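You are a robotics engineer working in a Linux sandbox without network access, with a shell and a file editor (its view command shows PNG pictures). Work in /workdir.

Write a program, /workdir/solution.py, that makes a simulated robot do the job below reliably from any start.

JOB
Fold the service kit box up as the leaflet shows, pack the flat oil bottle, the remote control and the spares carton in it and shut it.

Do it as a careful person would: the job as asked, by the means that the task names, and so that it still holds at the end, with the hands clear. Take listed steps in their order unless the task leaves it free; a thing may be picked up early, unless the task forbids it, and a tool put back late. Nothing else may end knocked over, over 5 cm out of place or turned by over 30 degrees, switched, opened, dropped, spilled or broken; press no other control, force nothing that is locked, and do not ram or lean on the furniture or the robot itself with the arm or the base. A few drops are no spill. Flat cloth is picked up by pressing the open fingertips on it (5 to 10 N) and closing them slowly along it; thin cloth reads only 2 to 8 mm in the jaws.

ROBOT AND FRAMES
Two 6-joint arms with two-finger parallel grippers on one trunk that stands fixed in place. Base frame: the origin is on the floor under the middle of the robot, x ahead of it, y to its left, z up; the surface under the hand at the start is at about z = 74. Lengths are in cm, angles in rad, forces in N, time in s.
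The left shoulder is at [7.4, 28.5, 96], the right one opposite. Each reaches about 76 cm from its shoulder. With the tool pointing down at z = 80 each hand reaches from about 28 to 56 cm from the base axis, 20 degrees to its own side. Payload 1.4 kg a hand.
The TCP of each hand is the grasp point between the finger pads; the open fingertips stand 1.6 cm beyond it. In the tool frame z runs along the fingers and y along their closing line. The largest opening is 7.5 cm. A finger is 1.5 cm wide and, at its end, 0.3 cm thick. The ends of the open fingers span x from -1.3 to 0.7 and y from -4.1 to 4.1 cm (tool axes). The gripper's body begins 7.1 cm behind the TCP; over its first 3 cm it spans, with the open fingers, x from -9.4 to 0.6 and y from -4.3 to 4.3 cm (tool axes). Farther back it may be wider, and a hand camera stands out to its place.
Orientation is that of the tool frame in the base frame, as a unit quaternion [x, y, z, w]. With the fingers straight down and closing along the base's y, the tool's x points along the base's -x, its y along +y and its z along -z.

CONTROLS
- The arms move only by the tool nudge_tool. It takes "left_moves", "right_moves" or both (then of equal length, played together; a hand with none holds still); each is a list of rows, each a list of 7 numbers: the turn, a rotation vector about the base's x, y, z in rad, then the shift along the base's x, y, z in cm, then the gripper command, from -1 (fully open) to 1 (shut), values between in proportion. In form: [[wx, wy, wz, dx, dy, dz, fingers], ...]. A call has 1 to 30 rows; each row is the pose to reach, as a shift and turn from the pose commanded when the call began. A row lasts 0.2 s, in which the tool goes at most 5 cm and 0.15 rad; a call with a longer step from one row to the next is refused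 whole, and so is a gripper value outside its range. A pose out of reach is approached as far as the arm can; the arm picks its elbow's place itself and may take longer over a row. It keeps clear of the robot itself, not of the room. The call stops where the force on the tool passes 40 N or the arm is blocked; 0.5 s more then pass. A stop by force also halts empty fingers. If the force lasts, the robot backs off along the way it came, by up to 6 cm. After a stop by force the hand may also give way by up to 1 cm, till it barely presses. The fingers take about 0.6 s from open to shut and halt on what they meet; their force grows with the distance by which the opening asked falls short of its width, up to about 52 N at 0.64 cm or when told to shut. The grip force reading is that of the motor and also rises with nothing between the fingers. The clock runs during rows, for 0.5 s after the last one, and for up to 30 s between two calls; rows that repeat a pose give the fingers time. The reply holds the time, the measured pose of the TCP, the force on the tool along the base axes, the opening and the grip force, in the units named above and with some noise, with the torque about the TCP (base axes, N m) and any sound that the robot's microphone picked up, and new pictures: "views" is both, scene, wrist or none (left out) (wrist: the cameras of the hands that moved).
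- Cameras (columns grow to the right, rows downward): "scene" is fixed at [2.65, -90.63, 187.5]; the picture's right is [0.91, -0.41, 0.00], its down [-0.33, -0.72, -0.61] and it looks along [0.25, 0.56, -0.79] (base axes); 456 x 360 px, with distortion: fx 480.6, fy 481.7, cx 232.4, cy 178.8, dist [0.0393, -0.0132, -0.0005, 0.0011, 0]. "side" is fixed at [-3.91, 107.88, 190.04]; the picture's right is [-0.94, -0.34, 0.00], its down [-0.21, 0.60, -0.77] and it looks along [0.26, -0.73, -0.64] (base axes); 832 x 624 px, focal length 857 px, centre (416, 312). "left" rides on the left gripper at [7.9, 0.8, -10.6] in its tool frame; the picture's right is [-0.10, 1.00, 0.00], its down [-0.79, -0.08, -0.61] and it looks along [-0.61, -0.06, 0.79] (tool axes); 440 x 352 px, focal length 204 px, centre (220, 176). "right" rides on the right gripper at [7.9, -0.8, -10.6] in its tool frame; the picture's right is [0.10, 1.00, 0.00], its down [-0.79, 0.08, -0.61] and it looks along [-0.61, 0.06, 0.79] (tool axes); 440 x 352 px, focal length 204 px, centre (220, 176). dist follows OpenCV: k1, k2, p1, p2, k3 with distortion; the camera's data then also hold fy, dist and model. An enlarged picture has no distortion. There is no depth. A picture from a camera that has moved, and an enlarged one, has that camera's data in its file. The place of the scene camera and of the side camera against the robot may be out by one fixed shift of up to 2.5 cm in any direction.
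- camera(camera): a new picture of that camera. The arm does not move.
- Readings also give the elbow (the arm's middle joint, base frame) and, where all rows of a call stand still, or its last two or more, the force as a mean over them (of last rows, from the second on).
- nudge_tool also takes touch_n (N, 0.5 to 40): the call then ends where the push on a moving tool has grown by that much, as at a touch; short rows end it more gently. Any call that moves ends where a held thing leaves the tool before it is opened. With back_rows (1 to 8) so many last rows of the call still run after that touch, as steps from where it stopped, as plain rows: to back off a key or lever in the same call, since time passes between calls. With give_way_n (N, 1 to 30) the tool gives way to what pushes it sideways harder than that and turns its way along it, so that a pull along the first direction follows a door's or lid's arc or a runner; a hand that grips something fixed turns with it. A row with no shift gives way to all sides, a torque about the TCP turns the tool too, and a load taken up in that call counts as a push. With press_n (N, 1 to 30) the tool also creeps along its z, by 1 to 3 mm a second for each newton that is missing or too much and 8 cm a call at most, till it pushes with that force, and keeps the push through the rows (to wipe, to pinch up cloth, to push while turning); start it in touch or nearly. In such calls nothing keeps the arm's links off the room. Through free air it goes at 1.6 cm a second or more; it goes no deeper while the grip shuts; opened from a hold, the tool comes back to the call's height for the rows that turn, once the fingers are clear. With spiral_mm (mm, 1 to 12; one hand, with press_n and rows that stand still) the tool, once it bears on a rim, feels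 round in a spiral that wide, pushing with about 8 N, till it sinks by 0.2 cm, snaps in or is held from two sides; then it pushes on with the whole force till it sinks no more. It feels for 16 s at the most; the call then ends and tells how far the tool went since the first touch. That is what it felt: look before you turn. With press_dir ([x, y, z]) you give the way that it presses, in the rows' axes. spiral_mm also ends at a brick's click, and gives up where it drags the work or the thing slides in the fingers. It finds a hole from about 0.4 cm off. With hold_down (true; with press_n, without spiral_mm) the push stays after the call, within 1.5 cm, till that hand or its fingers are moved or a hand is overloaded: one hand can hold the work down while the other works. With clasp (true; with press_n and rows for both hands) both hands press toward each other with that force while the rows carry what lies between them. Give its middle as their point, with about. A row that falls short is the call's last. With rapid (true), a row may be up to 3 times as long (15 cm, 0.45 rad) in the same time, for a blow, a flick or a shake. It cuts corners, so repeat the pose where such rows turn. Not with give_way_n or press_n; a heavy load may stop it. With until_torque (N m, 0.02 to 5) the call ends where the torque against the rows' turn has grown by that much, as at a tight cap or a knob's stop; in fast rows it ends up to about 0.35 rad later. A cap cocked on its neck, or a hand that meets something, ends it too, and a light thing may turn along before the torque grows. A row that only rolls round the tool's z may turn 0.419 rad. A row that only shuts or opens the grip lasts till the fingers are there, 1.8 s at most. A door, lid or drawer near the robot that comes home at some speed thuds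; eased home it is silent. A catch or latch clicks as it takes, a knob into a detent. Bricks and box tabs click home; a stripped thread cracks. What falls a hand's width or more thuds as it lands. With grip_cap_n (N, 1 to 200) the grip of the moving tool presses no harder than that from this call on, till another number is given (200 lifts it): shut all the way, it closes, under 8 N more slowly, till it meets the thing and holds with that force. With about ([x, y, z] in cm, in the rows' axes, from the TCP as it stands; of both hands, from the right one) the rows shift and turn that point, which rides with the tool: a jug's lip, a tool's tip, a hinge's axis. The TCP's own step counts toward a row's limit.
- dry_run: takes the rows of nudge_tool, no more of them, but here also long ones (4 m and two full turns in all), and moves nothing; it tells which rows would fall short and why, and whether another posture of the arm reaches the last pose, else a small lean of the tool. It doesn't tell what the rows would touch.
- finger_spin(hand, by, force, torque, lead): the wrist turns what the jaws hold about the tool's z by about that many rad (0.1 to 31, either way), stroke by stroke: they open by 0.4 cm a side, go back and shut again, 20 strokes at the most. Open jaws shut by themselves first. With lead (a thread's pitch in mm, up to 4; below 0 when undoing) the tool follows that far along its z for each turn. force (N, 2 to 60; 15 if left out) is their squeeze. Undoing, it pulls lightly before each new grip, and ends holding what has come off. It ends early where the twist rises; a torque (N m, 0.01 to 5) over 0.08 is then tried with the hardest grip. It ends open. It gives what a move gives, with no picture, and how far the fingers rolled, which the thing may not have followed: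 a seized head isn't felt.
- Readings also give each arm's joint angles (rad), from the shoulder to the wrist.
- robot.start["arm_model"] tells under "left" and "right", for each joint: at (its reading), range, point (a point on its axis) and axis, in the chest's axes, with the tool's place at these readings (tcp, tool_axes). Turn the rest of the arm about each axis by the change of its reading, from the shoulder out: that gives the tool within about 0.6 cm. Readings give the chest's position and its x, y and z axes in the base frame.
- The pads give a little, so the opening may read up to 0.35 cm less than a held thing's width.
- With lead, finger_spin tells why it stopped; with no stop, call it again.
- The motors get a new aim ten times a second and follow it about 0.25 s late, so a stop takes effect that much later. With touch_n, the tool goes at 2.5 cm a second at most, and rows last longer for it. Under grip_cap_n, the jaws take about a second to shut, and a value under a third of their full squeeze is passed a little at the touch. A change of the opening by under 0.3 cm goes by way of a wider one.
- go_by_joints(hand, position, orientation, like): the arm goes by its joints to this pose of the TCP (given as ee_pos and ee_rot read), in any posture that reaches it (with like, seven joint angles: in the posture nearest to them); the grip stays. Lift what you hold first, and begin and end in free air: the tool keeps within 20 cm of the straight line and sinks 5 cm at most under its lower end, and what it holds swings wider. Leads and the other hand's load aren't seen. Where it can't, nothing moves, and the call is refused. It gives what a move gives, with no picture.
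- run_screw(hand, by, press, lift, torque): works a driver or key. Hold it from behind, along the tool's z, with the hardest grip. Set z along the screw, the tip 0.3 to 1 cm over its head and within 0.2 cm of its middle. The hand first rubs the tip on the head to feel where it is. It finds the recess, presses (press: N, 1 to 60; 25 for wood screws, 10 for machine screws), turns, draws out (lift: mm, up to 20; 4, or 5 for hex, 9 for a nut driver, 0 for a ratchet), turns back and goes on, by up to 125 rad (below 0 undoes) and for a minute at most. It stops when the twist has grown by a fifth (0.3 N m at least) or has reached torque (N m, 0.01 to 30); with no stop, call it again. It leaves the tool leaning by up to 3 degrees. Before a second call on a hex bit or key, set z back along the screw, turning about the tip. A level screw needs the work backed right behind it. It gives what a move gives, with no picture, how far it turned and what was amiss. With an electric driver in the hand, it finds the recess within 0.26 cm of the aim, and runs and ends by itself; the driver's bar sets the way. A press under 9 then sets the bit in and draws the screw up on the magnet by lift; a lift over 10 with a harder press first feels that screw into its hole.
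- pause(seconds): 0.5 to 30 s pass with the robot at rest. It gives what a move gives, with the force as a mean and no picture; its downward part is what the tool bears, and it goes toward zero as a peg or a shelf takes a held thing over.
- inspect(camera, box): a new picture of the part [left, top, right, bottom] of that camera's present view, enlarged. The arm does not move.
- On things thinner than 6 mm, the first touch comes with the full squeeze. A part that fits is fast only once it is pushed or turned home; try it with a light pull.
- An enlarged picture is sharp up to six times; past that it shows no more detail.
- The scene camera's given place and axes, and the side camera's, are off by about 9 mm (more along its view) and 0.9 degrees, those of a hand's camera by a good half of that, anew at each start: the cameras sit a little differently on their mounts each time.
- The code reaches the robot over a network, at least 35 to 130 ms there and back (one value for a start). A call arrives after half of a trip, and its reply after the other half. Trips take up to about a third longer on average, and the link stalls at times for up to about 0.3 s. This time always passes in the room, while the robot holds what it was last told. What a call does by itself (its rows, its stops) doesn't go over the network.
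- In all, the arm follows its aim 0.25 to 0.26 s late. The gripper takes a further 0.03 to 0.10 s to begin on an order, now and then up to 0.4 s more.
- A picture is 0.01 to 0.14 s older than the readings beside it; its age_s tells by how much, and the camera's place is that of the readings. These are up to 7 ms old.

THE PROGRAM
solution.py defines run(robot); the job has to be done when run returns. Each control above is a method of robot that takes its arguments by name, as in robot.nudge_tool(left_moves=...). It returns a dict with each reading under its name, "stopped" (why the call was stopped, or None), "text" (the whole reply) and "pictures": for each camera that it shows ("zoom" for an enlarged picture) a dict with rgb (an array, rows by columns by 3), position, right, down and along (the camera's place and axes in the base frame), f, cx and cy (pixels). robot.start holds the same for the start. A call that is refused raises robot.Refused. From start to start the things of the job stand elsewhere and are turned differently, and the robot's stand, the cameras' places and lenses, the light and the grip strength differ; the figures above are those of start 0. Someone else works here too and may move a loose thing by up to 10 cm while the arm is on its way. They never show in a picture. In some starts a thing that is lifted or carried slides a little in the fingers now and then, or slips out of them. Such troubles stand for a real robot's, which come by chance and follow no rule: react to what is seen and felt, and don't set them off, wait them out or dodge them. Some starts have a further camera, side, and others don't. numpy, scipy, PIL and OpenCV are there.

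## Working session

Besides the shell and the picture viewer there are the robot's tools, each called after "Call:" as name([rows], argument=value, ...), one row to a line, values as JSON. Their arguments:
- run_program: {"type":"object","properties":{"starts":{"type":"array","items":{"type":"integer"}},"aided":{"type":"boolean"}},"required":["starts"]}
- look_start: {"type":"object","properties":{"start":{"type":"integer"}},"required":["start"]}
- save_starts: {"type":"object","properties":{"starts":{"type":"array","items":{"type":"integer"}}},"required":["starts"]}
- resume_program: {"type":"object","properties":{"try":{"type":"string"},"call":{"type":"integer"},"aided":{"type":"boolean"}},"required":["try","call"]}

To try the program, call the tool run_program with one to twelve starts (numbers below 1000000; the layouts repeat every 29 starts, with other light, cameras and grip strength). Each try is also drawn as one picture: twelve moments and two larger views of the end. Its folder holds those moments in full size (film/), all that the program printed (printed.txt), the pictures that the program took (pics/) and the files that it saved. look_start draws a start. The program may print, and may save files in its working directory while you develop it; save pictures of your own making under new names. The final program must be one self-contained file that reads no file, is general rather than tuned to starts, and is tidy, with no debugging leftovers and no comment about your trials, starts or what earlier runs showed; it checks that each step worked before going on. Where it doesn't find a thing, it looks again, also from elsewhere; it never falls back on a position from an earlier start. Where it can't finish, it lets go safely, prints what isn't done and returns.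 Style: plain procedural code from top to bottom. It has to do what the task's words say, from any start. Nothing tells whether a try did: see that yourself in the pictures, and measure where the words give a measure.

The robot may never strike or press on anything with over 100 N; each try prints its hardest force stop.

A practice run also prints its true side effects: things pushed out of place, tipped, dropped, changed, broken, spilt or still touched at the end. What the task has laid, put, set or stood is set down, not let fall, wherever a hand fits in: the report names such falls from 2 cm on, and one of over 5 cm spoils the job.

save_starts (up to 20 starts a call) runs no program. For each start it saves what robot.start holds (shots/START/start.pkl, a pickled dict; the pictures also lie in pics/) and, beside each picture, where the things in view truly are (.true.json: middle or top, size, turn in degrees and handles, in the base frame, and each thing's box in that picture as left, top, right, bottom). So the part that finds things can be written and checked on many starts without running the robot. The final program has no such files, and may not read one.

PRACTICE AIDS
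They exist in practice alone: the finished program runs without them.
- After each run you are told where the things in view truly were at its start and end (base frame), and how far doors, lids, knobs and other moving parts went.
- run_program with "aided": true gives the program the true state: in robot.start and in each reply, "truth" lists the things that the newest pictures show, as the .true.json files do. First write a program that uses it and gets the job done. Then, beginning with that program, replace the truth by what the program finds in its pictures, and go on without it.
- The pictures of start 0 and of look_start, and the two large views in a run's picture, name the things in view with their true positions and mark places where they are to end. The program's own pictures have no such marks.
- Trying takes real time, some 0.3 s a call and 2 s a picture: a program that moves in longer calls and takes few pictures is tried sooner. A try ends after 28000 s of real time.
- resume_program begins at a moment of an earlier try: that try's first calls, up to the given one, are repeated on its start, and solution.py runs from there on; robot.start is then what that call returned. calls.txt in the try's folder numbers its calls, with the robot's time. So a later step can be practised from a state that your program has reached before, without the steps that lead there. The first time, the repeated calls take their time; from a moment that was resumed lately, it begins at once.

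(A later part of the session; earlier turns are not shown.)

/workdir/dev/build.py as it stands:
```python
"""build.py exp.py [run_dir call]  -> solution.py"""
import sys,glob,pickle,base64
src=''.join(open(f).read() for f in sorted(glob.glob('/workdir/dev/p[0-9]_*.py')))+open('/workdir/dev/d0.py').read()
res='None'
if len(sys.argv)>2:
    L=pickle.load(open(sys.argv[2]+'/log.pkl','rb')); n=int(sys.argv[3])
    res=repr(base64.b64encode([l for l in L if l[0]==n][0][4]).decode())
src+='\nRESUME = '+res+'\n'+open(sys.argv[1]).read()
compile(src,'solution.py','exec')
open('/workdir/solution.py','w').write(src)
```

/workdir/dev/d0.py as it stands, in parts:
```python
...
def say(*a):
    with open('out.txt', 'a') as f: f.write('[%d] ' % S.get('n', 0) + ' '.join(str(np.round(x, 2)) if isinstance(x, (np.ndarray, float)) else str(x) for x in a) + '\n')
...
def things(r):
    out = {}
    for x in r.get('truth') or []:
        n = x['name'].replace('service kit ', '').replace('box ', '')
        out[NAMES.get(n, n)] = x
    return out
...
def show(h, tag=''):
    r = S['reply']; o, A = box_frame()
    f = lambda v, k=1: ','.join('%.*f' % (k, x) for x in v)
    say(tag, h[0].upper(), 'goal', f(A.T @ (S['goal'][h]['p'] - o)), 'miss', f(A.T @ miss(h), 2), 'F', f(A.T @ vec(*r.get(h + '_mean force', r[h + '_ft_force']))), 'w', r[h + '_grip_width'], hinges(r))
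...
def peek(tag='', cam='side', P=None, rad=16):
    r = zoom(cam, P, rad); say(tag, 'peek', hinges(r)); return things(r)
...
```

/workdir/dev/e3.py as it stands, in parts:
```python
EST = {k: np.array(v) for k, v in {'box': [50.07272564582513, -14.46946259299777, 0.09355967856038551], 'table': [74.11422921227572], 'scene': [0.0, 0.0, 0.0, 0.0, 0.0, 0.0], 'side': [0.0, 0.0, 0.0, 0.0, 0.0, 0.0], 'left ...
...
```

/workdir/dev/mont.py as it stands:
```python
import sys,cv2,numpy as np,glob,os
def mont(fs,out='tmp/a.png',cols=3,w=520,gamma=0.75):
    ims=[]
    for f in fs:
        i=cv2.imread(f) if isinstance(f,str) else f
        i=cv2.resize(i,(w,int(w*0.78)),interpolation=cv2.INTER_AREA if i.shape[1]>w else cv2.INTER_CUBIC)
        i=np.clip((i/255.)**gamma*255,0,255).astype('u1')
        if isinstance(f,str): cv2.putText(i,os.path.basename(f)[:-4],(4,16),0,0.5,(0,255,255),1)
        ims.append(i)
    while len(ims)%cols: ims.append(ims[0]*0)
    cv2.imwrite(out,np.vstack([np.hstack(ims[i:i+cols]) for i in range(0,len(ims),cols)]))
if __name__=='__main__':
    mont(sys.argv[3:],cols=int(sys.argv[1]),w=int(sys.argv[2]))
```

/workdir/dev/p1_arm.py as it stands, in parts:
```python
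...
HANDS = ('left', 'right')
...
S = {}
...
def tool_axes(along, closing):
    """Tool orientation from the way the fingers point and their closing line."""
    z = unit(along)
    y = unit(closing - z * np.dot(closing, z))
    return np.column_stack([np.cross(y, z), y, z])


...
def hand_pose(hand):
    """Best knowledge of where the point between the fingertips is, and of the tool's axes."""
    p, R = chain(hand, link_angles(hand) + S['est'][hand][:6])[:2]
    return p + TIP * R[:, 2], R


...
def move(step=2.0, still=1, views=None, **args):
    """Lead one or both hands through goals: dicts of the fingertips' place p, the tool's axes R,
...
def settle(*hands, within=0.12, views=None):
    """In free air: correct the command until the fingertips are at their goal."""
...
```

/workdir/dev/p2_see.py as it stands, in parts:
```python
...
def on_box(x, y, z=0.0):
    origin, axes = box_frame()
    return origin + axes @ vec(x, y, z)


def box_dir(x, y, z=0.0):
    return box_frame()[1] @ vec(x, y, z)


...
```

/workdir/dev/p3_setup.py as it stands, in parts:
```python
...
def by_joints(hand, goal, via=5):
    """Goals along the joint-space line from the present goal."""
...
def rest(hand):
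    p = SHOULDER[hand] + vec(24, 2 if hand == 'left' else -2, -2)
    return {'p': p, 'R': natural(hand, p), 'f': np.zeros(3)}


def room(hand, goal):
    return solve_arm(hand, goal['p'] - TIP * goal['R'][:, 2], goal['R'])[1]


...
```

```bash
cd /workdir; R=$(ls -d runs/* | tail -1); echo $R; cat $R/out.txt; python3 dev/mont.py 3 400 $R/c*zoom.png $(ls $R/c*right.png | sed -n '2p;5p;7p;9p')
```

```text
runs/009_start16
[19]  L goal -1.0,6.5,0.5 miss 0.13,-0.15,0.35 F -0.0,0.3,12.0 w 6.5  box [49.7, -14.3, 74.1] 5.0 t0
[24]  R goal -15.6,-3.0,1.0 miss 0.26,-0.01,0.11 F -0.3,-0.8,0.9 w 0.0 
[25]  R goal -15.6,-3.0,0.0 miss -0.22,-0.21,0.12 F -2.1,0.3,7.2 w 0.0 
[26]  R goal -15.6,-3.0,0.0 miss 1.42,0.55,0.59 F -0.8,0.2,0.3 w 0.0 
[27]  R goal -15.2,-3.0,0.1 miss 2.61,0.74,1.26 F -0.9,-0.0,0.8 w 0.0 
[28]  R goal -15.2,-3.0,0.4 miss 3.20,1.03,1.72 F 0.7,1.0,-0.8 w 0.0 
[29]  R goal -15.1,-3.0,0.9 miss 3.20,0.99,1.67 F -0.2,-0.4,-0.4 w 0.0 
[30]  R goal -14.7,-3.0,1.6 miss 2.37,0.60,1.21 F -0.2,1.4,-1.7 w 0.0 
[31]  R goal -13.5,-3.0,2.4 miss 1.66,0.54,0.99 F -0.6,0.5,-0.9 w 0.0 
[32]  R goal -12.0,-3.0,2.8 miss 0.72,0.13,0.19 F -0.3,0.2,1.6 w 0.0 
[33]  R goal -10.4,-3.0,2.8 miss 0.74,0.09,0.32 F -0.9,-0.1,0.2 w 0.0 
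[34]  peek 
[35]  R goal -13.0,-3.0,3.0 miss -0.12,-0.06,-0.16 F 0.8,0.1,-1.0 w 0.0 
[36]  R goal -16.0,-3.0,3.0 miss -0.03,-0.19,-0.14 F 0.1,0.1,0.4 w 0.0 
[37]  R goal -9.0,-3.0,2.8 miss 0.03,-0.14,-0.21 F -1.5,-0.2,0.1 w 0.0 
[38]  R goal -16.0,-3.0,3.0 miss -0.10,-0.14,-0.08 F 0.9,0.4,-1.5 w 0.0 
[39]  R goal -7.5,-3.0,2.4 miss 0.05,-0.09,-0.19 F -1.8,-0.1,0.7 w 0.0 
[40]  R goal -16.0,-3.0,3.0 miss -0.02,-0.03,-0.08 F 1.3,1.3,-0.3 w 0.0 
[41]  peek 
```

View /workdir/tmp/a.png

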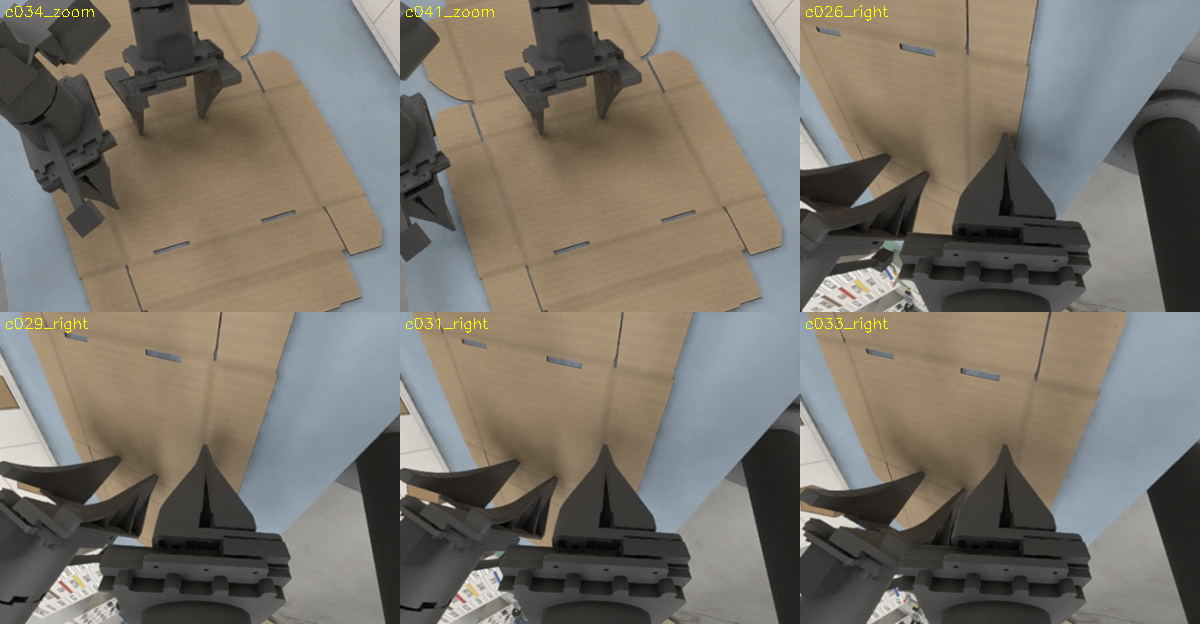

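```bash
cd /workdir; head -1 dev/e3.py > dev/est16.txt; cat dev/est16.txt > dev/e4.py; cat >> dev/e4.py <<'EOF'
def best(h,p,z,y):
    return max((tool_axes(z,s*y) for s in (1,-1)), key=lambda R: room(h,dict(p=p,R=R)))
def main(robot):
    S['est']=EST
    for hand in HANDS:
        S['goal'][hand]['p'], S['goal'][hand]['R'] = hand_pose(hand)
    move(step=4,right=by_joints('right',rest('right')))
    p=on_box(0,6.5,3); R=best('left',p,box_dir(0,-.55,-1), box_dir(1,0))
    move(step=4,left=by_joints('left',dict(p=p+6*Z,R=R,w=6.5))); move(left=dict(p=p))
    move(left=[dict(p=on_box(0,6.5,.6)),dict(f=-12*Z)],still=2); show('left')
    ok=None
    for tilt,w,fx,fz in ((22,0,5,2.5),(12,0,4,1.5),(12,3,4,1.5),(25,3,5,2.5),(35,3,5,3)):
        say('---',tilt,w,fx,fz); a=np.radians(tilt)
        R=best('right',on_box(-16,-3,0),box_dir(np.sin(a),0,-np.cos(a)), box_dir(-1,0))
        off=box_dir(np.cos(a),0,np.sin(a))*(w/2 if w else -0.2)
        at=lambda x,z: on_box(x,-3,z)+off
        move(step=4,right=by_joints('right',dict(p=at(-15.3,4),R=R,w=w,f=0*Z),2)); move(right=dict(p=at(-15.3,.8))); settle('right')
        move(step=.4,right=dict(p=at(-15.3,0.15),f=-1*Z)); show('right')
        move(step=.4,right=[dict(f=box_dir(fx/2,0,-fz)),dict(f=box_dir(fx,0,-fz))],views='wrist'); show('right')
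        for x,z,f in ((-15,.2,0),(-15,.5,0),(-14.9,1,0)):
            r=move(step=.2,right=dict(p=at(x,z),f=box_dir(fx,0,f)),views='wrist'); show('right')
        if things(r).get('side-',{}).get('now',0)>5:
            for x,z in ((-13.5,2.4),(-12,2.8),(-10.4,2.8),(-16,3),(-9,2.8),(-16,3),(-7.5,2.4),(-16,3)):
                move(step=.7,right=dict(p=at(x,z),f=0*Z),views='wrist'); show('right')
            peek(cam='scene'); break
EOF
python3 dev/build.py dev/e4.py runs/008_start16 12
```

```text
(no output)
```

Call:
resume_program(try="008_start16", call=12, aided=true)

```text
start 16: the program ran to its end; ended at 116 s after 53 calls; force stops 0; side effects: kit box is still touched; picture: runs/010_start16/film.png
truly, at the start (base frame, cm): service kit box middle [49.7, -14.3, 74.1], turned 5.0 degrees; flat oil bottle middle [41.7, -41.0, 75.0], turned 180.0 degrees; service kit box inside top [49.7, -14.1, 74.3], turned 5.0 degrees; remote control middle [53.2, -39.0, 74.8], turned 79.0 degrees; spares carton middle [49.3, 28.2, 75.0], turned -173.0 degrees; service kit box left lid wing middle [36.2, 5.5, 74.1], turned to 0.0 degrees (shut 90.0, open 0.0); service kit box left back ear middle [36.2, -5.0, 74.1], turned to 0.0 degrees (shut 90.0, open 0.0); service kit box left side middle [37.2, -15.5, 74.1], turned to 0.0 degrees (shut 90.0, open 0.0); service kit box lid middle [47.7, 6.3, 74.1], turned to 0.0 degrees (shut 90.0, open 0.0); service kit box back wall middle [48.7, -3.7, 74.1], turned to -0.0 degrees (shut 90.0, open 0.0); service kit box lid flap middle [46.8, 15.8, 74.1], turned to 0.0 degrees (shut 90.0, open 0.0); service kit box left front ear middle [38.2, -26.2, 74.1], turned to -0.0 degrees (shut 90.0, open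 0.0); service kit box right lid wing middle [59.2, 7.7, 74.1], turned to 0.0 degrees (shut 90.0, open 0.0); service kit box right back ear middle [61.2, -2.6, 74.1], turned to 0.0 degrees (shut 90.0, open 0.0); service kit box front wall middle [50.7, -24.8, 74.1], turned to -0.0 degrees (shut 90.0, open 0.0); service kit box wall top middle [50.9, -27.5, 74.1], turned to -0.0 degrees (shut 90.0, open 0.0)
truly, at the end (base frame, cm): service kit box middle [49.9, -14.3, 74.1], turned 6.0 degrees; flat oil bottle middle [41.7, -41.0, 75.0], turned 180.0 degrees; service kit box inside top [49.9, -14.1, 74.3], turned 6.0 degrees; remote control middle [53.2, -39.0, 74.8], turned 79.0 degrees; spares carton middle [49.3, 28.2, 75.0], turned -173.0 degrees; service kit box back wall middle [48.8, -3.7, 74.1], turned to 0.1 degrees (shut 90.0, open 0.0); service kit box left side middle [37.4, -15.5, 74.2], turned to 0.5 degrees (shut 90.0, open 0.0); service kit box left front ear middle [38.5, -26.2, 74.2], turned to 0.0 degrees (shut 90.0, open 0.0); service kit box left back ear middle [36.3, -5.1, 74.2], turned to 0.1 degrees (shut 90.0, open 0.0); service kit box right back ear middle [61.3, -2.5, 74.2], turned to 0.1 degrees (shut 90.0, open 0.0); service kit box lid middle [47.8, 6.3, 74.2], turned to -0.1 degrees (shut 90.0, open 0.0); service kit box right side middle [62.4, -13.0, 74.2], turned to 0.1 degrees (shut 90.0, open 0.0); service kit box front wall middle [51.0, -24.8, 74.2], turned to -0.0 degrees (shut 90.0, open 0.0); service kit box wall top middle [51.2, -27.5, 74.2], turned to -0.0 degrees (shut 90.0, open 0.0); service kit box left lid wing middle [36.2, 5.4, 74.2], turned to 0.0 degrees (shut 90.0, open 0.0); service kit box right lid wing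 middle [59.2, 7.8, 74.2], turned to 0.0 degrees (shut 90.0, open 0.0)
truly, parts that move: service kit box left lid wing turns from 90 (shut) to 0 (open) degrees: 0 at the start, 0 to 0 on the way, 0 at the end; service kit box left back ear turns from 90 (shut) to 0 (open) degrees: 0 at the start, 0 to 0.1 on the way, 0.1 at the end; service kit box left side turns from 90 (shut) to 0 (open) degrees: 0 at the start, 0 to 1.3 on the way, 0.5 at the end; service kit box lid turns from 90 (shut) to 0 (open) degrees: 0 at the start, -0.1 to 0 on the way, -0.1 at the end; service kit box back wall turns from 90 (shut) to 0 (open) degrees: -0 at the start, -0 to 0.1 on the way, 0.1 at the end; service kit box lid flap turns from 90 (shut) to 0 (open) degrees: 0 at the start, 0 to 0 on the way, 0 at the end; service kit box left front ear turns from 90 (shut) to 0 (open) degrees: -0 at the start, -0 to -0 on the way, 0 at the end; service kit box right lid wing turns from 90 (shut) to 0 (open) degrees: 0 at the start, 0 to 0 on the way, 0 at the end
```

```bash
cd /workdir; R=$(ls -d runs/* | tail -1); echo $R; cat $R/out.txt
```

```text
runs/010_start16
[16]  L goal -0.0,6.5,0.6 miss -0.11,-0.01,0.27 F 0.2,0.6,13.3 w 6.5  box [49.7, -14.3, 74.1] 5.0 t0
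[16] --- 22 0 5 2.5
[22]  R goal -15.5,-3.0,0.1 miss 0.05,0.08,0.08 F -1.0,0.4,4.2 w 0.0 
[23]  R goal -15.5,-3.0,0.1 miss 0.47,0.01,0.22 F -4.9,-2.2,2.6 w 0.0  box [49.7, -14.3, 74.1] 6.0 t0
[24]  R goal -15.2,-3.0,0.1 miss 3.12,0.97,1.47 F -0.7,0.2,0.0 w 0.0 
[25]  R goal -15.2,-3.0,0.4 miss 3.91,1.31,2.14 F 0.5,0.5,-1.1 w 0.0 
[26]  R goal -15.1,-3.0,0.9 miss 3.83,1.24,2.15 F -0.1,0.7,-1.4 w 0.0 
[26] --- 12 0 4 1.5
[32]  R goal -15.5,-3.0,0.1 miss -0.21,-0.13,0.05 F -0.9,-0.1,6.1 w 0.0 
[33]  R goal -15.5,-3.0,0.1 miss 0.45,-0.10,0.11 F -5.8,-0.5,3.8 w 0.0  box [49.8, -14.3, 74.1] 6.0 t0
[34]  R goal -15.2,-3.0,0.2 miss 0.07,-0.16,0.02 F -5.7,0.8,0.5 w 0.0 
[35]  R goal -15.2,-3.0,0.5 miss 3.06,0.98,1.41 F -0.5,0.0,-0.6 w 0.0 
[36]  R goal -15.1,-3.0,1.0 miss 3.40,1.06,1.30 F -0.8,-0.7,-1.0 w 0.0 
[36] --- 12 3 4 1.5
[42]  R goal -13.8,-3.0,0.5 miss -0.55,-0.10,0.07 F -1.3,-0.3,5.1 w 2.98 
[43]  R goal -13.8,-3.0,0.5 miss 0.45,0.12,0.05 F -4.6,-0.3,1.3 w 3.0  box [49.8, -14.2, 74.1] 6.0 t0
[44]  R goal -13.5,-3.0,0.5 miss 0.15,0.09,-0.03 F -5.0,-0.9,-0.2 w 3.0 side-=1
[45]  R goal -13.5,-3.0,0.8 miss 2.95,1.11,1.31 F 1.3,-0.0,-0.6 w 2.98 side-=1
[46]  R goal -13.4,-3.0,1.3 miss 3.37,1.34,1.44 F -0.5,-0.7,-0.3 w 2.98 side-=1
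[46] --- 25 3 5 2.5
[51]  R goal -13.9,-3.0,0.8 miss -0.01,-0.21,0.07 F -0.9,0.4,3.9 w 2.98 side-=1 box [49.8, -14.3, 74.1] 6.0 t0
[52]  R goal -13.9,-3.0,0.8 miss 0.36,-0.03,0.17 F -4.6,-0.2,0.5 w 3.0 side-=1 box [49.9, -14.2, 74.1] 6.0 t0
[53]  R goal -13.6,-3.0,0.8 miss 0.15,-0.07,0.20 F -6.5,-0.1,1.0 w 3.01 side-=1 box [49.9, -14.3, 74.1] 6.0 t0
[54]  R goal -13.6,-3.0,1.1 miss 3.47,1.20,2.30 F 0.5,1.1,-0.1 w 2.98 
[55]  R goal -13.5,-3.0,1.6 miss 3.57,1.29,2.31 F -0.0,-0.1,-0.8 w 2.98 
[55] --- 35 3 5 3
[61]  R goal -14.1,-3.0,1.0 miss -0.24,-0.20,0.15 F -4.2,-1.2,7.3 w 2.96 
[62]  R goal -14.1,-3.0,1.0 miss 1.63,0.65,0.97 F -1.3,0.2,1.9 w 2.98 
[63]  R goal -13.8,-3.0,1.1 miss 2.67,0.97,1.61 F 0.4,0.2,-1.6 w 2.98 
[64]  R goal -13.8,-3.0,1.4 miss 3.19,1.15,2.41 F -0.8,0.9,-0.9 w 2.98 
[65]  R goal -13.7,-3.0,1.9 miss 3.11,1.15,2.43 F 0.4,0.2,-1.0 w 2.98 
```

```bash
cd /workdir; ls; ls dev runs; wc -l dev/*.py; cat dev/p1_arm.py
```

```text
dev
pics
runs
shots
solution.py
start0
tmp
dev:
base.py
build.py
cal1.py
cal2.py
d0.py
e1.py
e2.py
e3.py
e4.py
est16.txt
fr1.py
kin.py
lg.py
mont.py
outl.py
p1_arm.py
p2_see.py
p3_setup.py
t_cal.py
top.py

runs:
003_start0
004_start16
004_start7
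005_start7
006_start27
006_start7
006_start9
007_start7
008_start16
009_start16
010_start16
  108 dev/base.py
   10 dev/build.py
   59 dev/cal1.py
   45 dev/cal2.py
   65 dev/d0.py
   17 dev/e1.py
   22 dev/e2.py
   23 dev/e3.py
   26 dev/e4.py
   19 dev/fr1.py
   35 dev/kin.py
   12 dev/lg.py
   13 dev/mont.py
   39 dev/outl.py
  235 dev/p1_arm.py
  233 dev/p2_see.py
   65 dev/p3_setup.py
   16 dev/t_cal.py
   30 dev/top.py
 1072 total
"""Fold the service kit box, pack it and shut it."""
import cv2
import numpy as np
from scipy.ndimage import map_coordinates
from scipy.spatial.transform import Rotation

HANDS = ('left', 'right')
OTHER = {'left': 'right', 'right': 'left'}
X, Y, Z = np.eye(3)

# Everything the program has learnt so far in this run.
S = {}


class Trouble(Exception):
    """A step that could not be finished."""


# ---------------------------------------------------------------- geometry

def vec(*v):
    return np.array(v, float)


def unit(v):
    return np.asarray(v, float) / np.linalg.norm(v)


def turn(axis, angle=1.0):
    """Rotation matrix of the rotation vector axis * angle."""
    return cv2.Rodrigues(np.asarray(axis, float) * angle)[0]


def rotvec(R):
    return Rotation.from_matrix(R).as_rotvec()


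def tool_axes(along, closing):
    """Tool orientation from the way the fingers point and their closing line."""
    z = unit(along)
    y = unit(closing - z * np.dot(closing, z))
    return np.column_stack([np.cross(y, z), y, z])


# ---------------------------------------------------------------- the arms

SHOULDER = {'left': vec(6, 30, 96), 'right': vec(6, -30, 96)}
UPPER, FORE, CRANK, WRIST = 26.4, 25.22, 0.2402, 7.4
HAND = vec(4.45, 0, 16.63)
LOW = vec(-2.58, -1.53, 0.04, -1.53, 0.04, -2.05)
HIGH = vec(2.58, 2.05, 3.05, 1.53, 3.10, 2.05)
FRICTION = vec(4, 13, 9, 6, 6, 6) / 1000     # rad by which a joint trails its command
BACKLASH = 0.0022                            # rad by which a link trails its motor
SAG = vec(0, 0.5, 2, 3, 2, 0) / 1000           # rad per N m between motor and link
STIFF = vec(80, 80, 80, 10, 10, 10)          # N m per rad
TIP = 1.6
OPEN = 7.5


def chain(hand, q):
    """TCP, tool axes, and a point and the axis of each joint."""
    R1 = turn(Z, q[0])
    p2 = SHOULDER[hand] + 2 * R1[:, 0]
    lean = lambda a: R1[:, 0] * np.sin(a) + Z * np.cos(a)
    p3 = p2 + UPPER * lean(q[1])
    p4 = p3 + FORE * lean(q[1] + q[2] - CRANK)
    R4 = R1 @ turn(Y, q[1] + q[2] + q[3])
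    p5 = p4 + WRIST * R4[:, 2]
    R = R4 @ turn(X, q[4] - np.pi / 2) @ turn(Z, q[5])
    return (p5 + R @ HAND, R, np.array([SHOULDER[hand], p2, p3, p4, p5, p5]),
            np.array([Z, R1[:, 1], R1[:, 1], R1[:, 1], R4[:, 0], R[:, 2]]))


def solve_arm(hand, p, R):
    """Joint angles for a tool pose, and the room left to the limits (below 0: out of reach)."""
    w = p - R @ HAND - SHOULDER[hand]
    q1 = np.arctan2(w[1], w[0])
    L = turn(Z, -q1) @ R
    pitch = np.arctan2(L[0, 2], L[2, 2]) % (2 * np.pi)
    M = turn(Y, -pitch) @ L
    r, z = np.hypot(w[0], w[1]) - 2 - WRIST * np.sin(pitch), w[2] - WRIST * np.cos(pitch)
    c = (r * r + z * z - UPPER ** 2 - FORE ** 2) / (2 * UPPER * FORE)
    bend = np.arccos(np.clip(c, -1, 1))
    q2 = np.arctan2(r, z) - np.arctan2(FORE * np.sin(bend), UPPER + FORE * np.cos(bend))
    q = vec(q1, q2, bend + CRANK, pitch - q2 - bend - CRANK,
            np.arctan2(-M[1, 2], M[2, 2]) + np.pi / 2, np.arctan2(-M[0, 1], M[0, 0]))
    return q, min((q - LOW).min(), (HIGH - q).min(), 2 * (0.98 - c))


def read_joints(hand, reply):
    """The six joint readings, both arms in the right arm's senses of turn."""
    q = np.array(reply[hand + '_joint angles'], float)[[0, 1, 3, 4, 5, 6]]
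    return q if hand == 'right' else q * vec(-1, 1, 1, 1, -1, -1) + vec(0, 0, 0, 0, np.pi, 0)


def torques(hand, q, force):
    """Joint torques (N m) of a force on the fingertips."""
    p, R, at, axes = chain(hand, q)
    return (np.cross(p + TIP * R[:, 2] - at, force) * axes).sum(1) / 100


def weight_torques(hand, q):
    p, R, at, axes = chain(hand, q)
    links = [(1, (at[1] + at[2]) / 2, 14.4), (2, (at[2] + at[3]) / 2, 9.6), (3, (at[3] + at[4]) / 2, 4.6),
             (4, at[4], 3.9), (5, at[4] + 6.5 * R[:, 2], 6.9)]
    return sum((np.cross(c - at, -n * Z) * axes).sum(1) * (np.arange(6) <= j) for j, c, n in links) / 100


def link_shift(hand, q, sense, force):
    """How far the links stand from their motors' readings, apart from the fixed offsets."""
    return SAG * (weight_torques(hand, q) - torques(hand, q, force)) - BACKLASH * sense


def link_angles(hand):
    """Present joint readings with sag and backlash, but without the fixed offsets."""
    q = read_joints(hand, S['reply'])
    return q + link_shift(hand, q, S['sense'][hand], S['goal'][hand]['f'])


def hand_pose(hand):
    """Best knowledge of where the point between the fingertips is, and of the tool's axes."""
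    p, R = chain(hand, link_angles(hand) + S['est'][hand][:6])[:2]
    return p + TIP * R[:, 2], R


def call(name, **args):
    reply = getattr(S['robot'], name)(**args)
    if 'left_joint angles' in reply:
        S['reply'] = reply
    return reply


def start_arms(robot):
    S.update(robot=robot, reply=robot.start, cmd={}, goal={}, sense={}, trim={}, want={})
    for hand in HANDS:
        S['sense'][hand], S['trim'][hand] = np.zeros(6), np.zeros(6)
        S['goal'][hand] = {'f': np.zeros(3), 'w': OPEN}
        resume_from_readings(hand)


def resume_from_readings(hand):
    reply = S['reply']
    S['cmd'][hand] = vec(*reply[hand + '_ee_pos']), Rotation.from_quat(reply[hand + '_ee_rot']).as_matrix()
    S['want'][hand] = read_joints(hand, reply)
    S['trim'][hand] = np.zeros(6)
    S['goal'][hand]['f'] = np.zeros(3)
    S['goal'][hand]['p'], S['goal'][hand]['R'] = hand_pose(hand)


def motor_angles(hand, goal, sense):
    """Joint readings at which the fingertips are truly at the goal."""
    q, room = solve_arm(hand, goal['p'] - TIP * goal['R'][:, 2], goal['R'])
    q = q - S['est'][hand][:6]
    return q - link_shift(hand, q, sense, goal['f']), room


def blend(a, b, share):
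    out = {k: a[k] + share * (b[k] - a[k]) for k in 'pfw'}
    out['R'] = turn(rotvec(b['R'] @ a['R'].T), share) @ a['R']
    return out


def move(step=2.0, still=1, views=None, **args):
    """Lead one or both hands through goals: dicts of the fingertips' place p, the tool's axes R,
    the opening w and the force f to push with. What a goal leaves out stays as it was."""
    ways = {h: args.pop(h) for h in HANDS if h in args}
    ways = {h: w if isinstance(w, list) else [w] for h, w in ways.items()}
    goals = {h: [S['goal'][h]] for h in ways}
    for i in range(max(map(len, ways.values()))):
        legs = {h: (goals[h][-1], {**goals[h][-1], **(w[i] if i < len(w) else {})}) for h, w in ways.items()}
        n = max(max(np.linalg.norm(b['p'] - a['p']) / step, np.linalg.norm(rotvec(b['R'] @ a['R'].T)) / 0.11,
                    np.linalg.norm(b['f'] - a['f']) / 4, abs(b['w'] - a['w']) / 2.5) for a, b in legs.values())
        n = max(1, int(np.ceil(n - 1e-6)))
        for h, (a, b) in legs.items():
            goals[h] += [blend(a, b, (k + 1) / n) for k in range(n)]
    rows = {h: [] for h in ways}
    for h in ways:
        sense, before = S['sense'][h], motor_angles(h, goals[h][0], 0)[0]
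        for goal in goals[h][1:] + goals[h][-1:] * still:
            q, room = motor_angles(h, goal, 0)
            if room < -0.02:
                raise Trouble('the %s hand cannot reach %s' % (h, np.round(goal['p'], 1)))
            sense, before = np.clip(sense + (q - before) / 0.003, -1, 1), q
            q = q + BACKLASH * sense
            aim = q + FRICTION * sense + torques(h, q, goal['f']) / STIFF + S['trim'][h]
            rows[h].append((goal, sense, q, chain(h, np.clip(aim, LOW + vec(0, 0, 0.3, 0, 0, 0), HIGH))[:2]))
    return play(rows, views, args)


def play(rows, views, args):
    """Send the rows in calls of 30, with rows put in where a step would be too long."""
    last = {h: S['cmd'][h] for h in rows}
    fine = {h: [] for h in rows}
    for row in zip(*rows.values()):
        row = dict(zip(rows, row))
        steps = {h: (r[3][0] - last[h][0], rotvec(r[3][1] @ last[h][1].T)) for h, r in row.items()}
        n = 1 + int(max(max(np.linalg.norm(d) / 4.9, np.linalg.norm(w) / 0.147) for d, w in steps.values()))
        for h, (d, w) in steps.items():
            fine[h] += [row[h][:3] + ((last[h][0] + d * k / n, turn(w, k / n) @ last[h][1]),) for k in range(1, n + 1)]
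            last[h] = row[h][3]
    total = len(next(iter(fine.values())))
    for first in range(0, total, 30):
        more = {'views': views} if views and first + 30 >= total else {}
        for h in fine:
            p0, R0 = S['cmd'][h]
            part = fine[h][first:first + 30]
            more[h + '_moves'] = [[*rotvec(R @ R0.T).tolist(), *(p - p0).tolist(),
                                   float(np.clip(1 - 2 * goal['w'] / OPEN, -1, 1))] for goal, _, _, (p, R) in part]
            S['goal'][h], S['sense'][h], S['want'][h], S['cmd'][h] = part[-1]
        reply = call('nudge_tool', **args, **more)
        short = [h for h in fine if reply['stopped'] or h + ' hand out of reach' in reply['text']]
        for h in short:
            resume_from_readings(h)
        if short:
            break
    return reply


def miss(hand):
    """From the goal to where the fingertips are."""
    return hand_pose(hand)[0] - S['goal'][hand]['p']


def settle(*hands, within=0.12, views=None):
    """In free air: correct the command until the fingertips are at their goal."""
    for _ in range(3):
        off = [h for h in hands if np.linalg.norm(miss(h)) > within]
        if not off:
            break
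        for h in off:
            short = S['want'][h] - read_joints(h, S['reply'])
            sense = np.where(np.abs(short) > 0.002, np.sign(short), S['sense'][h])
            S['trim'][h] = np.clip(S['trim'][h] + 0.7 * short * (sense * S['sense'][h] > 0.5), -0.03, 0.03)
            S['sense'][h] = sense
        move(**{h: {} for h in off})
```

```bash
cd /workdir; cat dev/p2_see.py; cat dev/p3_setup.py
```

```text
# ---------------------------------------------------------------- the box

CARD = 0.3
# name: parent, a point of the crease, its axis, outline (cm, on the flat blank; y towards the lid)
PANELS = {
    'base': (None, None, None, [(-10.15, -8.15), (10.15, -8.15), (10.15, 8.15), (-10.15, 8.15)]),
    'front': ('base', (0, -8.15), -X, [(-10.35, -8.15), (-10.35, -12.97), (10.35, -12.97), (10.35, -8.15)]),
    'top': ('front', (0, -12.97), -X, [(-9.9, -12.97), (-9.9, -13.66), (9.9, -13.66), (9.9, -12.97)]),
    'inner': ('top', (0, -13.66), -X, [(-9.9, -13.66), (-9.7, -18.3), (-7.4, -18.3), (-7.25, -18.6), (-4.1, -18.6),
                                       (-3.95, -18.3), (3.95, -18.3), (4.1, -18.6), (7.25, -18.6), (7.4, -18.3),
                                       (9.7, -18.3), (9.9, -13.66)]),
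    'back': ('base', (0, 8.15), X, [(10.2, 8.15), (10.2, 12.95), (-10.2, 12.95), (-10.2, 8.15)]),
    'lid': ('back', (0, 12.95), X, [(9.75, 12.95), (9.75, 28.27), (-9.75, 28.27), (-9.75, 12.95)]),
    'flap': ('lid', (0, 28.27), X, [(9.2, 28.27), (8.05, 32.19), (-8.05, 32.19), (-9.2, 28.27)]),
}
for side, sign in (('+', 1), ('-', -1)):
    for name, parent, point, axis, outline in (
            ('side', 'base', (10.15, 0), -sign * Y, [(10.15, -7.85), (14.97, -7.85), (14.97, 7.85), (10.15, 7.85)]),
            ('ear', 'side' + side, (0, -7.82), -X,
             [(10.55, -7.82), (10.55, -13.8), (13.85, -13.8), (14.85, -12.1), (14.85, -7.82)]),
            ('rear', 'side' + side, (0, 7.82), X,
             [(14.85, 7.82), (14.85, 11.6), (13.85, 13.35), (10.55, 13.35), (10.55, 7.82)]),
            ('wing', 'lid', (9.7, 0), -sign * Y,
             [(9.7, 13.5), (10.8, 13.7), (12, 14.8), (13, 16.4), (13.75, 18), (13.75, 26), (9.7, 27.6)])):
        PANELS[name + side] = (parent, (sign * point[0], point[1]), axis, [(sign * x, y) for x, y in outline[::sign]])
CREASES = list(PANELS)[1:]


def cut_edges():
    """Points on the cut edges of each panel, with the outward direction there."""
    outlines = {n: np.float32(p[3]) for n, p in PANELS.items()}
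    found = []
    for name, outline in outlines.items():
        for a, b in zip(outline, np.roll(outline, -1, 0)):
            length = np.linalg.norm(b - a)
            out = vec(b[1] - a[1], a[0] - b[0]) / length
            for share in np.linspace(0.12, 0.88, int(length * 1.6)) if length > 1.5 else []:
                p = a + share * (b - a)
                if all(cv2.pointPolygonTest(o, tuple(p + 0.6 * out), False) < 0 for o in outlines.values()):
                    found.append((list(PANELS).index(name), *p, 0, *out, 0))
    found = np.array(found)
    return found[:, 0].astype(int), found[:, 1:4], found[:, 4:]


EDGE_PANEL, EDGE_POINT, EDGE_OUT = cut_edges()


def box_frame(est=None):
    """Middle of the base's underside, and the box's axes."""
    box = (est or S['est'])['box']
    return vec(box[0], box[1], (est or S['est'])['table'][0]), turn(Z, box[2])


def on_box(x, y, z=0.0):
    origin, axes = box_frame()
    return origin + axes @ vec(x, y, z)


def box_dir(x, y, z=0.0):
    return box_frame()[1] @ vec(x, y, z)


def panel_frames(est):
    """For each panel the rotation and shift from the flat blank to the base frame."""
    origin, axes = box_frame(est)
    frames = {'base': (axes, origin + Z * CARD / 2)}
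    for name in CREASES:
        parent, point, axis, _ = PANELS[name]
        R, t = frames[parent]
        fold = turn(axis, est[name][0])
        frames[name] = R @ fold, t + R @ (vec(*point, 0) - fold @ vec(*point, 0))
    return frames


# ---------------------------------------------------------------- seeing

FINGERTIP = vec(0.47, 3.9, 1.57)
# How far each unknown may be out before any picture is taken.
ARM_DOUBT = vec(0.012, 0.02, 0.025, 0.04, 0.04, 0.04, 0.5, 0.25, 0.5, 0.007, 0.007, 0.005)
PLAY = vec(1, 1.5, 2, 2.5, 2, 2.5) / 1000


def picture_axes(pic):
    return np.column_stack([pic['right'], pic['down'], pic['along']])


def take_view(camera, pic):
    """A picture with what is needed to place its camera."""
    view = {'camera': camera, 'rgb': pic['rgb'], 'f': vec(pic['f'], pic.get('fy', pic['f'])),
            'centre': vec(pic['cx'], pic['cy']) - 0.5, 'at': vec(*pic['position']), 'axes': picture_axes(pic)}
    if pic.get('dist') is not None and np.any(pic['dist']):
        K = np.array([[view['f'][0], 0, view['centre'][0]], [0, view['f'][1], view['centre'][1]], [0, 0, 1]])
        view['rgb'] = cv2.undistort(np.ascontiguousarray(pic['rgb']), K, np.array(pic['dist'], float))
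    if camera in HANDS:
        view['q'] = link_angles(camera)
        view['opening'] = S['reply'][camera + '_grip_width']
    return view


def look(camera):
    return take_view(camera, call('camera', camera=camera)['pictures'][camera])


def mount(hand, est):
    at, axes = S['mount'][hand]
    return at + est[hand][6:9], turn(est[hand][9:]) @ axes


def camera_pose(view, est, play=0):
    camera = view['camera']
    if camera not in HANDS:
        return view['at'] + est[camera][:3], turn(est[camera][3:]) @ view['axes']
    p, R = chain(camera, view['q'] + est[camera][:6] + play)[:2]
    at, axes = mount(camera, est)
    return p + R @ at, R @ axes


def project(view, pose, points):
    local = (points - pose[0]) @ pose[1]
    return view['f'] * local[..., :2] / np.maximum(local[..., 2:], 0.5) + view['centre']


def sample(image, pixels, **args):
    return map_coordinates(image, [pixels[..., 1], pixels[..., 0]], order=1, **args)


def start_estimates(start):
    S['est'] = {'box': np.zeros(3), 'table': vec(74), 'scene': np.zeros(6), 'side': np.zeros(6),
                'left': np.zeros(12), 'right': np.zeros(12), **{name: np.zeros(1) for name in CREASES}}
    S['mount'] = {}
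    for hand in HANDS:
        R = Rotation.from_quat(start[hand + '_ee_rot']).as_matrix()
        pic = start['pictures'][hand]
        S['mount'][hand] = R.T @ (vec(*pic['position']) - start[hand + '_ee_pos']), R.T @ picture_axes(pic)


def edge_points(est):
    """The cut edges' points on the card's inner face, a step outward and a step along, in the base frame."""
    frames = list(panel_frames(est).values())
    R, t = np.array([f[0] for f in frames])[EDGE_PANEL], np.array([f[1] for f in frames])[EDGE_PANEL]
    place = lambda v: np.einsum('nij,nj->ni', R, v)
    return place(EDGE_POINT + Z * CARD / 2) + t, place(EDGE_OUT), place(np.cross(Z, EDGE_OUT))


def match_edges(view, est, play, reach):
    """For each edge point, the place nearby where card gives way to something else."""
    if 'warm' not in view:
        rgb = view['rgb'].astype(np.float32)
        view['warm'] = cv2.GaussianBlur(rgb[..., 0] - rgb[..., 2], (0, 0), 0.6)
        grey = rgb.mean(2)
        dark = (grey < 0.55 * np.median(grey[view['warm'] >= np.percentile(view['warm'], 90)])).astype(np.uint8)
        view['hidden'] = cv2.dilate(cv2.erode(dark, None, iterations=3), None, iterations=6).astype(np.float32)
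    pose = camera_pose(view, est, play)
    points, out, along = edge_points(est)
    at = project(view, pose, points)
    d = project(view, pose, points + 0.1 * along) - at
    normal = np.c_[-d[:, 1], d[:, 0]] / (np.linalg.norm(d, axis=1)[:, None] + 1e-9)
    normal *= np.sign(((project(view, pose, points + 0.1 * out) - at) * normal).sum(1))[:, None]
    line = at[:, None] + normal[:, None] * np.arange(-reach - 1, reach + 1.01, 0.25)[:, None]
    warm = sample(view['warm'], line, mode='nearest')
    drop = (warm[:, :-8] - warm[:, 8:]) * (sample(view['hidden'], line, cval=1)[:, 4:-4] < 0.01)
    best, strength = drop.argmax(1), drop.max(1)
    good = (strength > max(0.35 * np.percentile(strength, 92), 6)) & (best > 0) & (best < drop.shape[1] - 1)
    return np.flatnonzero(good), line[good, best[good] + 4], normal[good]


def adjust(views, doubt, reaches, prior=None, extra=None, play_doubt=PLAY):
    """Fit the unknowns named in doubt (name: standard deviations) to the edges seen in the views.
    Returns the new estimates, and for each view the number of edge points that agree."""
    prior = prior or S['est']
    names = list(doubt)
    scale = np.concatenate([doubt[n] for n in names] + [play_doubt] * len(views))
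    cuts = np.cumsum([len(doubt[n]) for n in names])

    def unpack(x):
        parts = np.split(x * scale, cuts)
        return {**S['est'], **{n: prior[n] + d for n, d in zip(names, parts)}}, parts[-1].reshape(-1, 6)

    def errors(x, only=None):
        est, play = unpack(x)
        points = edge_points(est)[0]
        out = [((project(v, camera_pose(v, est, play[i]), points[m[0]]) - m[1]) * m[2]).sum(1)
               if only in (None, i) else now[i] for i, (v, m) in enumerate(zip(views, matches))]
        return out + [extra(est) if extra else np.zeros(0)]

    x = np.concatenate([S['est'][n] - prior[n] for n in names] + [np.zeros(6 * len(views))]) / scale
    for reach in reaches:
        est, play = unpack(x)
        matches = [match_edges(v, est, play[i], reach) for i, v in enumerate(views)]
        now = errors(x)
        e = np.concatenate(now)
        J = np.column_stack([np.concatenate(errors(x + 1e-3 * d, (k - cuts[-1]) // 6 if k >= cuts[-1] else None)) - e
                             for k, d in enumerate(np.eye(len(x)))]) / 1e-3
        noise, edge, dx = max(0.5, reach / 5), np.arange(len(e)) < len(e) - len(now[-1]), np.zeros(len(x))
        for _ in range(6):
            weight = np.where(edge, 0.2 / (noise ** 2 + (e + J @ dx) ** 2), 1)
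            dx = -np.linalg.solve(J.T @ (J * weight[:, None]) + np.eye(len(x)), J.T @ (weight * e) + x)
        x = x + dx
    return unpack(x)[0], [int((np.abs(e) < 1).sum()) for e in errors(x)[:-1]]


def find_fingertips(hand, views):
    """Pixels of the two open fingertips, from pictures with different things behind them."""
    grey = np.median([v['rgb'].astype(np.float32).mean(2) for v in views], 0)
    at, axes = S['mount'][hand]
    found = []
    for sign in (-1, 1):
        u, v = np.int32(project(views[0], (at, axes), FINGERTIP * vec(1, sign, 1)))
        patch = cv2.resize(grey[v - 16:v + 24, u - 20:u + 20], None, fx=5, fy=5, interpolation=cv2.INTER_CUBIC)
        dark = (patch < (np.percentile(patch[-40:], 15) + np.median(patch[:60])) / 2).astype(np.uint8)
        labels = cv2.connectedComponents(cv2.morphologyEx(dark, cv2.MORPH_OPEN, np.ones((7, 7))))[1]
        rows, cols = np.nonzero(labels == np.bincount(labels[-1][labels[-1] > 0], minlength=2).argmax())
        top = rows.min()
        found.append(vec(u - 20 + (cols[rows < top + 8].mean() - 2) / 5, v - 16 + (top - 2.5) / 5))
    return np.array(found)


def calibrate(views):
    """Joint offsets, camera mounts and the blank's place from pictures of the flat blank."""
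    start = dict(S['est'])
    tips = {h: find_fingertips(h, [v for v in views if v['camera'] == h]) for h in HANDS}
    lens = {v['camera']: v for v in views}

    def tip_errors(est):
        both = np.array([FINGERTIP * vec(1, -1, 1), FINGERTIP])
        return np.concatenate([(project(lens[h], mount(h, est), both) - tips[h]).ravel() / 0.4 for h in HANDS])

    doubt = {'box': vec(2, 2, 0.05), 'table': vec(0.3), 'left': ARM_DOUBT, 'right': ARM_DOUBT}
    S['est'], agree = adjust(views, doubt, (28, 22, 16, 12, 8, 5, 3, 2), start, tip_errors)
    S['tips'] = tips
    return agree


# ---------------------------------------------------------------- getting about

def by_joints(hand, goal, via=5):
    """Goals along the joint-space line from the present goal."""
    ends = [solve_arm(hand, g['p'] - TIP * g['R'][:, 2], g['R'])[0] for g in (S['goal'][hand], {**S['goal'][hand], **goal})]
    way = []
    for share in np.linspace(0, 1, via + 1)[1:]:
        p, R = chain(hand, ends[0] + share * (ends[1] - ends[0]))[:2]
        way.append({**goal, 'p': p + TIP * R[:, 2], 'R': R})
    return way


def outward(hand, p):
    """Level direction from the shoulder to a point."""
    return unit((p - SHOULDER[hand]) * vec(1, 1, 0))


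def natural(hand, p, lean=0.0, roll=0.0, swing=0.0):
    """Fingers down at p, leaning away from the shoulder and to its left, rolled about their axis."""
    out = outward(hand, p)
    left = np.cross(Z, out)
    return turn(left, -lean) @ turn(out, swing) @ tool_axes(-Z, left) @ turn(Z, roll)


def rest(hand):
    p = SHOULDER[hand] + vec(24, 2 if hand == 'left' else -2, -2)
    return {'p': p, 'R': natural(hand, p), 'f': np.zeros(3)}


def room(hand, goal):
    return solve_arm(hand, goal['p'] - TIP * goal['R'][:, 2], goal['R'])[1]


def viewpoint(hand, target, roll, swing, height):
    """A goal from which the hand's camera has the target a little above the fingertips in its picture."""
    best = None
    for lean in np.arange(-0.3, 0.71, 0.1):
        p = target + height * Z
        for _ in range(3):
            R = natural(hand, p, lean, roll, swing)
            eye, sight = R @ vec(7.9, 0, -12.2), R @ vec(-0.45, 0, 0.89)
            p = target + sight * (height + eye[2]) / sight[2] - eye
        goal = {'p': p, 'R': R, 'w': OPEN}
        score = min(room(hand, goal), 0.2) * 5 - abs(lean) * 0.3
        if best is None or score > best[0]:
            best = score, goal
    return best[1]


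def survey():
    """Both hands look at the flat blank from several postures."""
    views = []
    for hand in HANDS:
        move(step=4, **{OTHER[hand]: by_joints(OTHER[hand], rest(OTHER[hand]))})
        for roll, swing, height, y in ((0, 0, 18, 7), (1.2, 0.25, 11, 2), (0.2, -0.35, 9, 10), (-1.2, -0.1, 14, 7), (-0.4, 0.35, 9, 0)):
            goal = viewpoint(hand, on_box(0, y), roll, swing, height)
            if room(hand, goal) > 0.03:
                reply = move(step=4, views='wrist', **{hand: by_joints(hand, goal)})
                views.append(take_view(hand, reply['pictures'][hand]))
    agree = calibrate(views)
    for hand in HANDS:
        S['goal'][hand]['p'], S['goal'][hand]['R'] = hand_pose(hand)
    return agree
```

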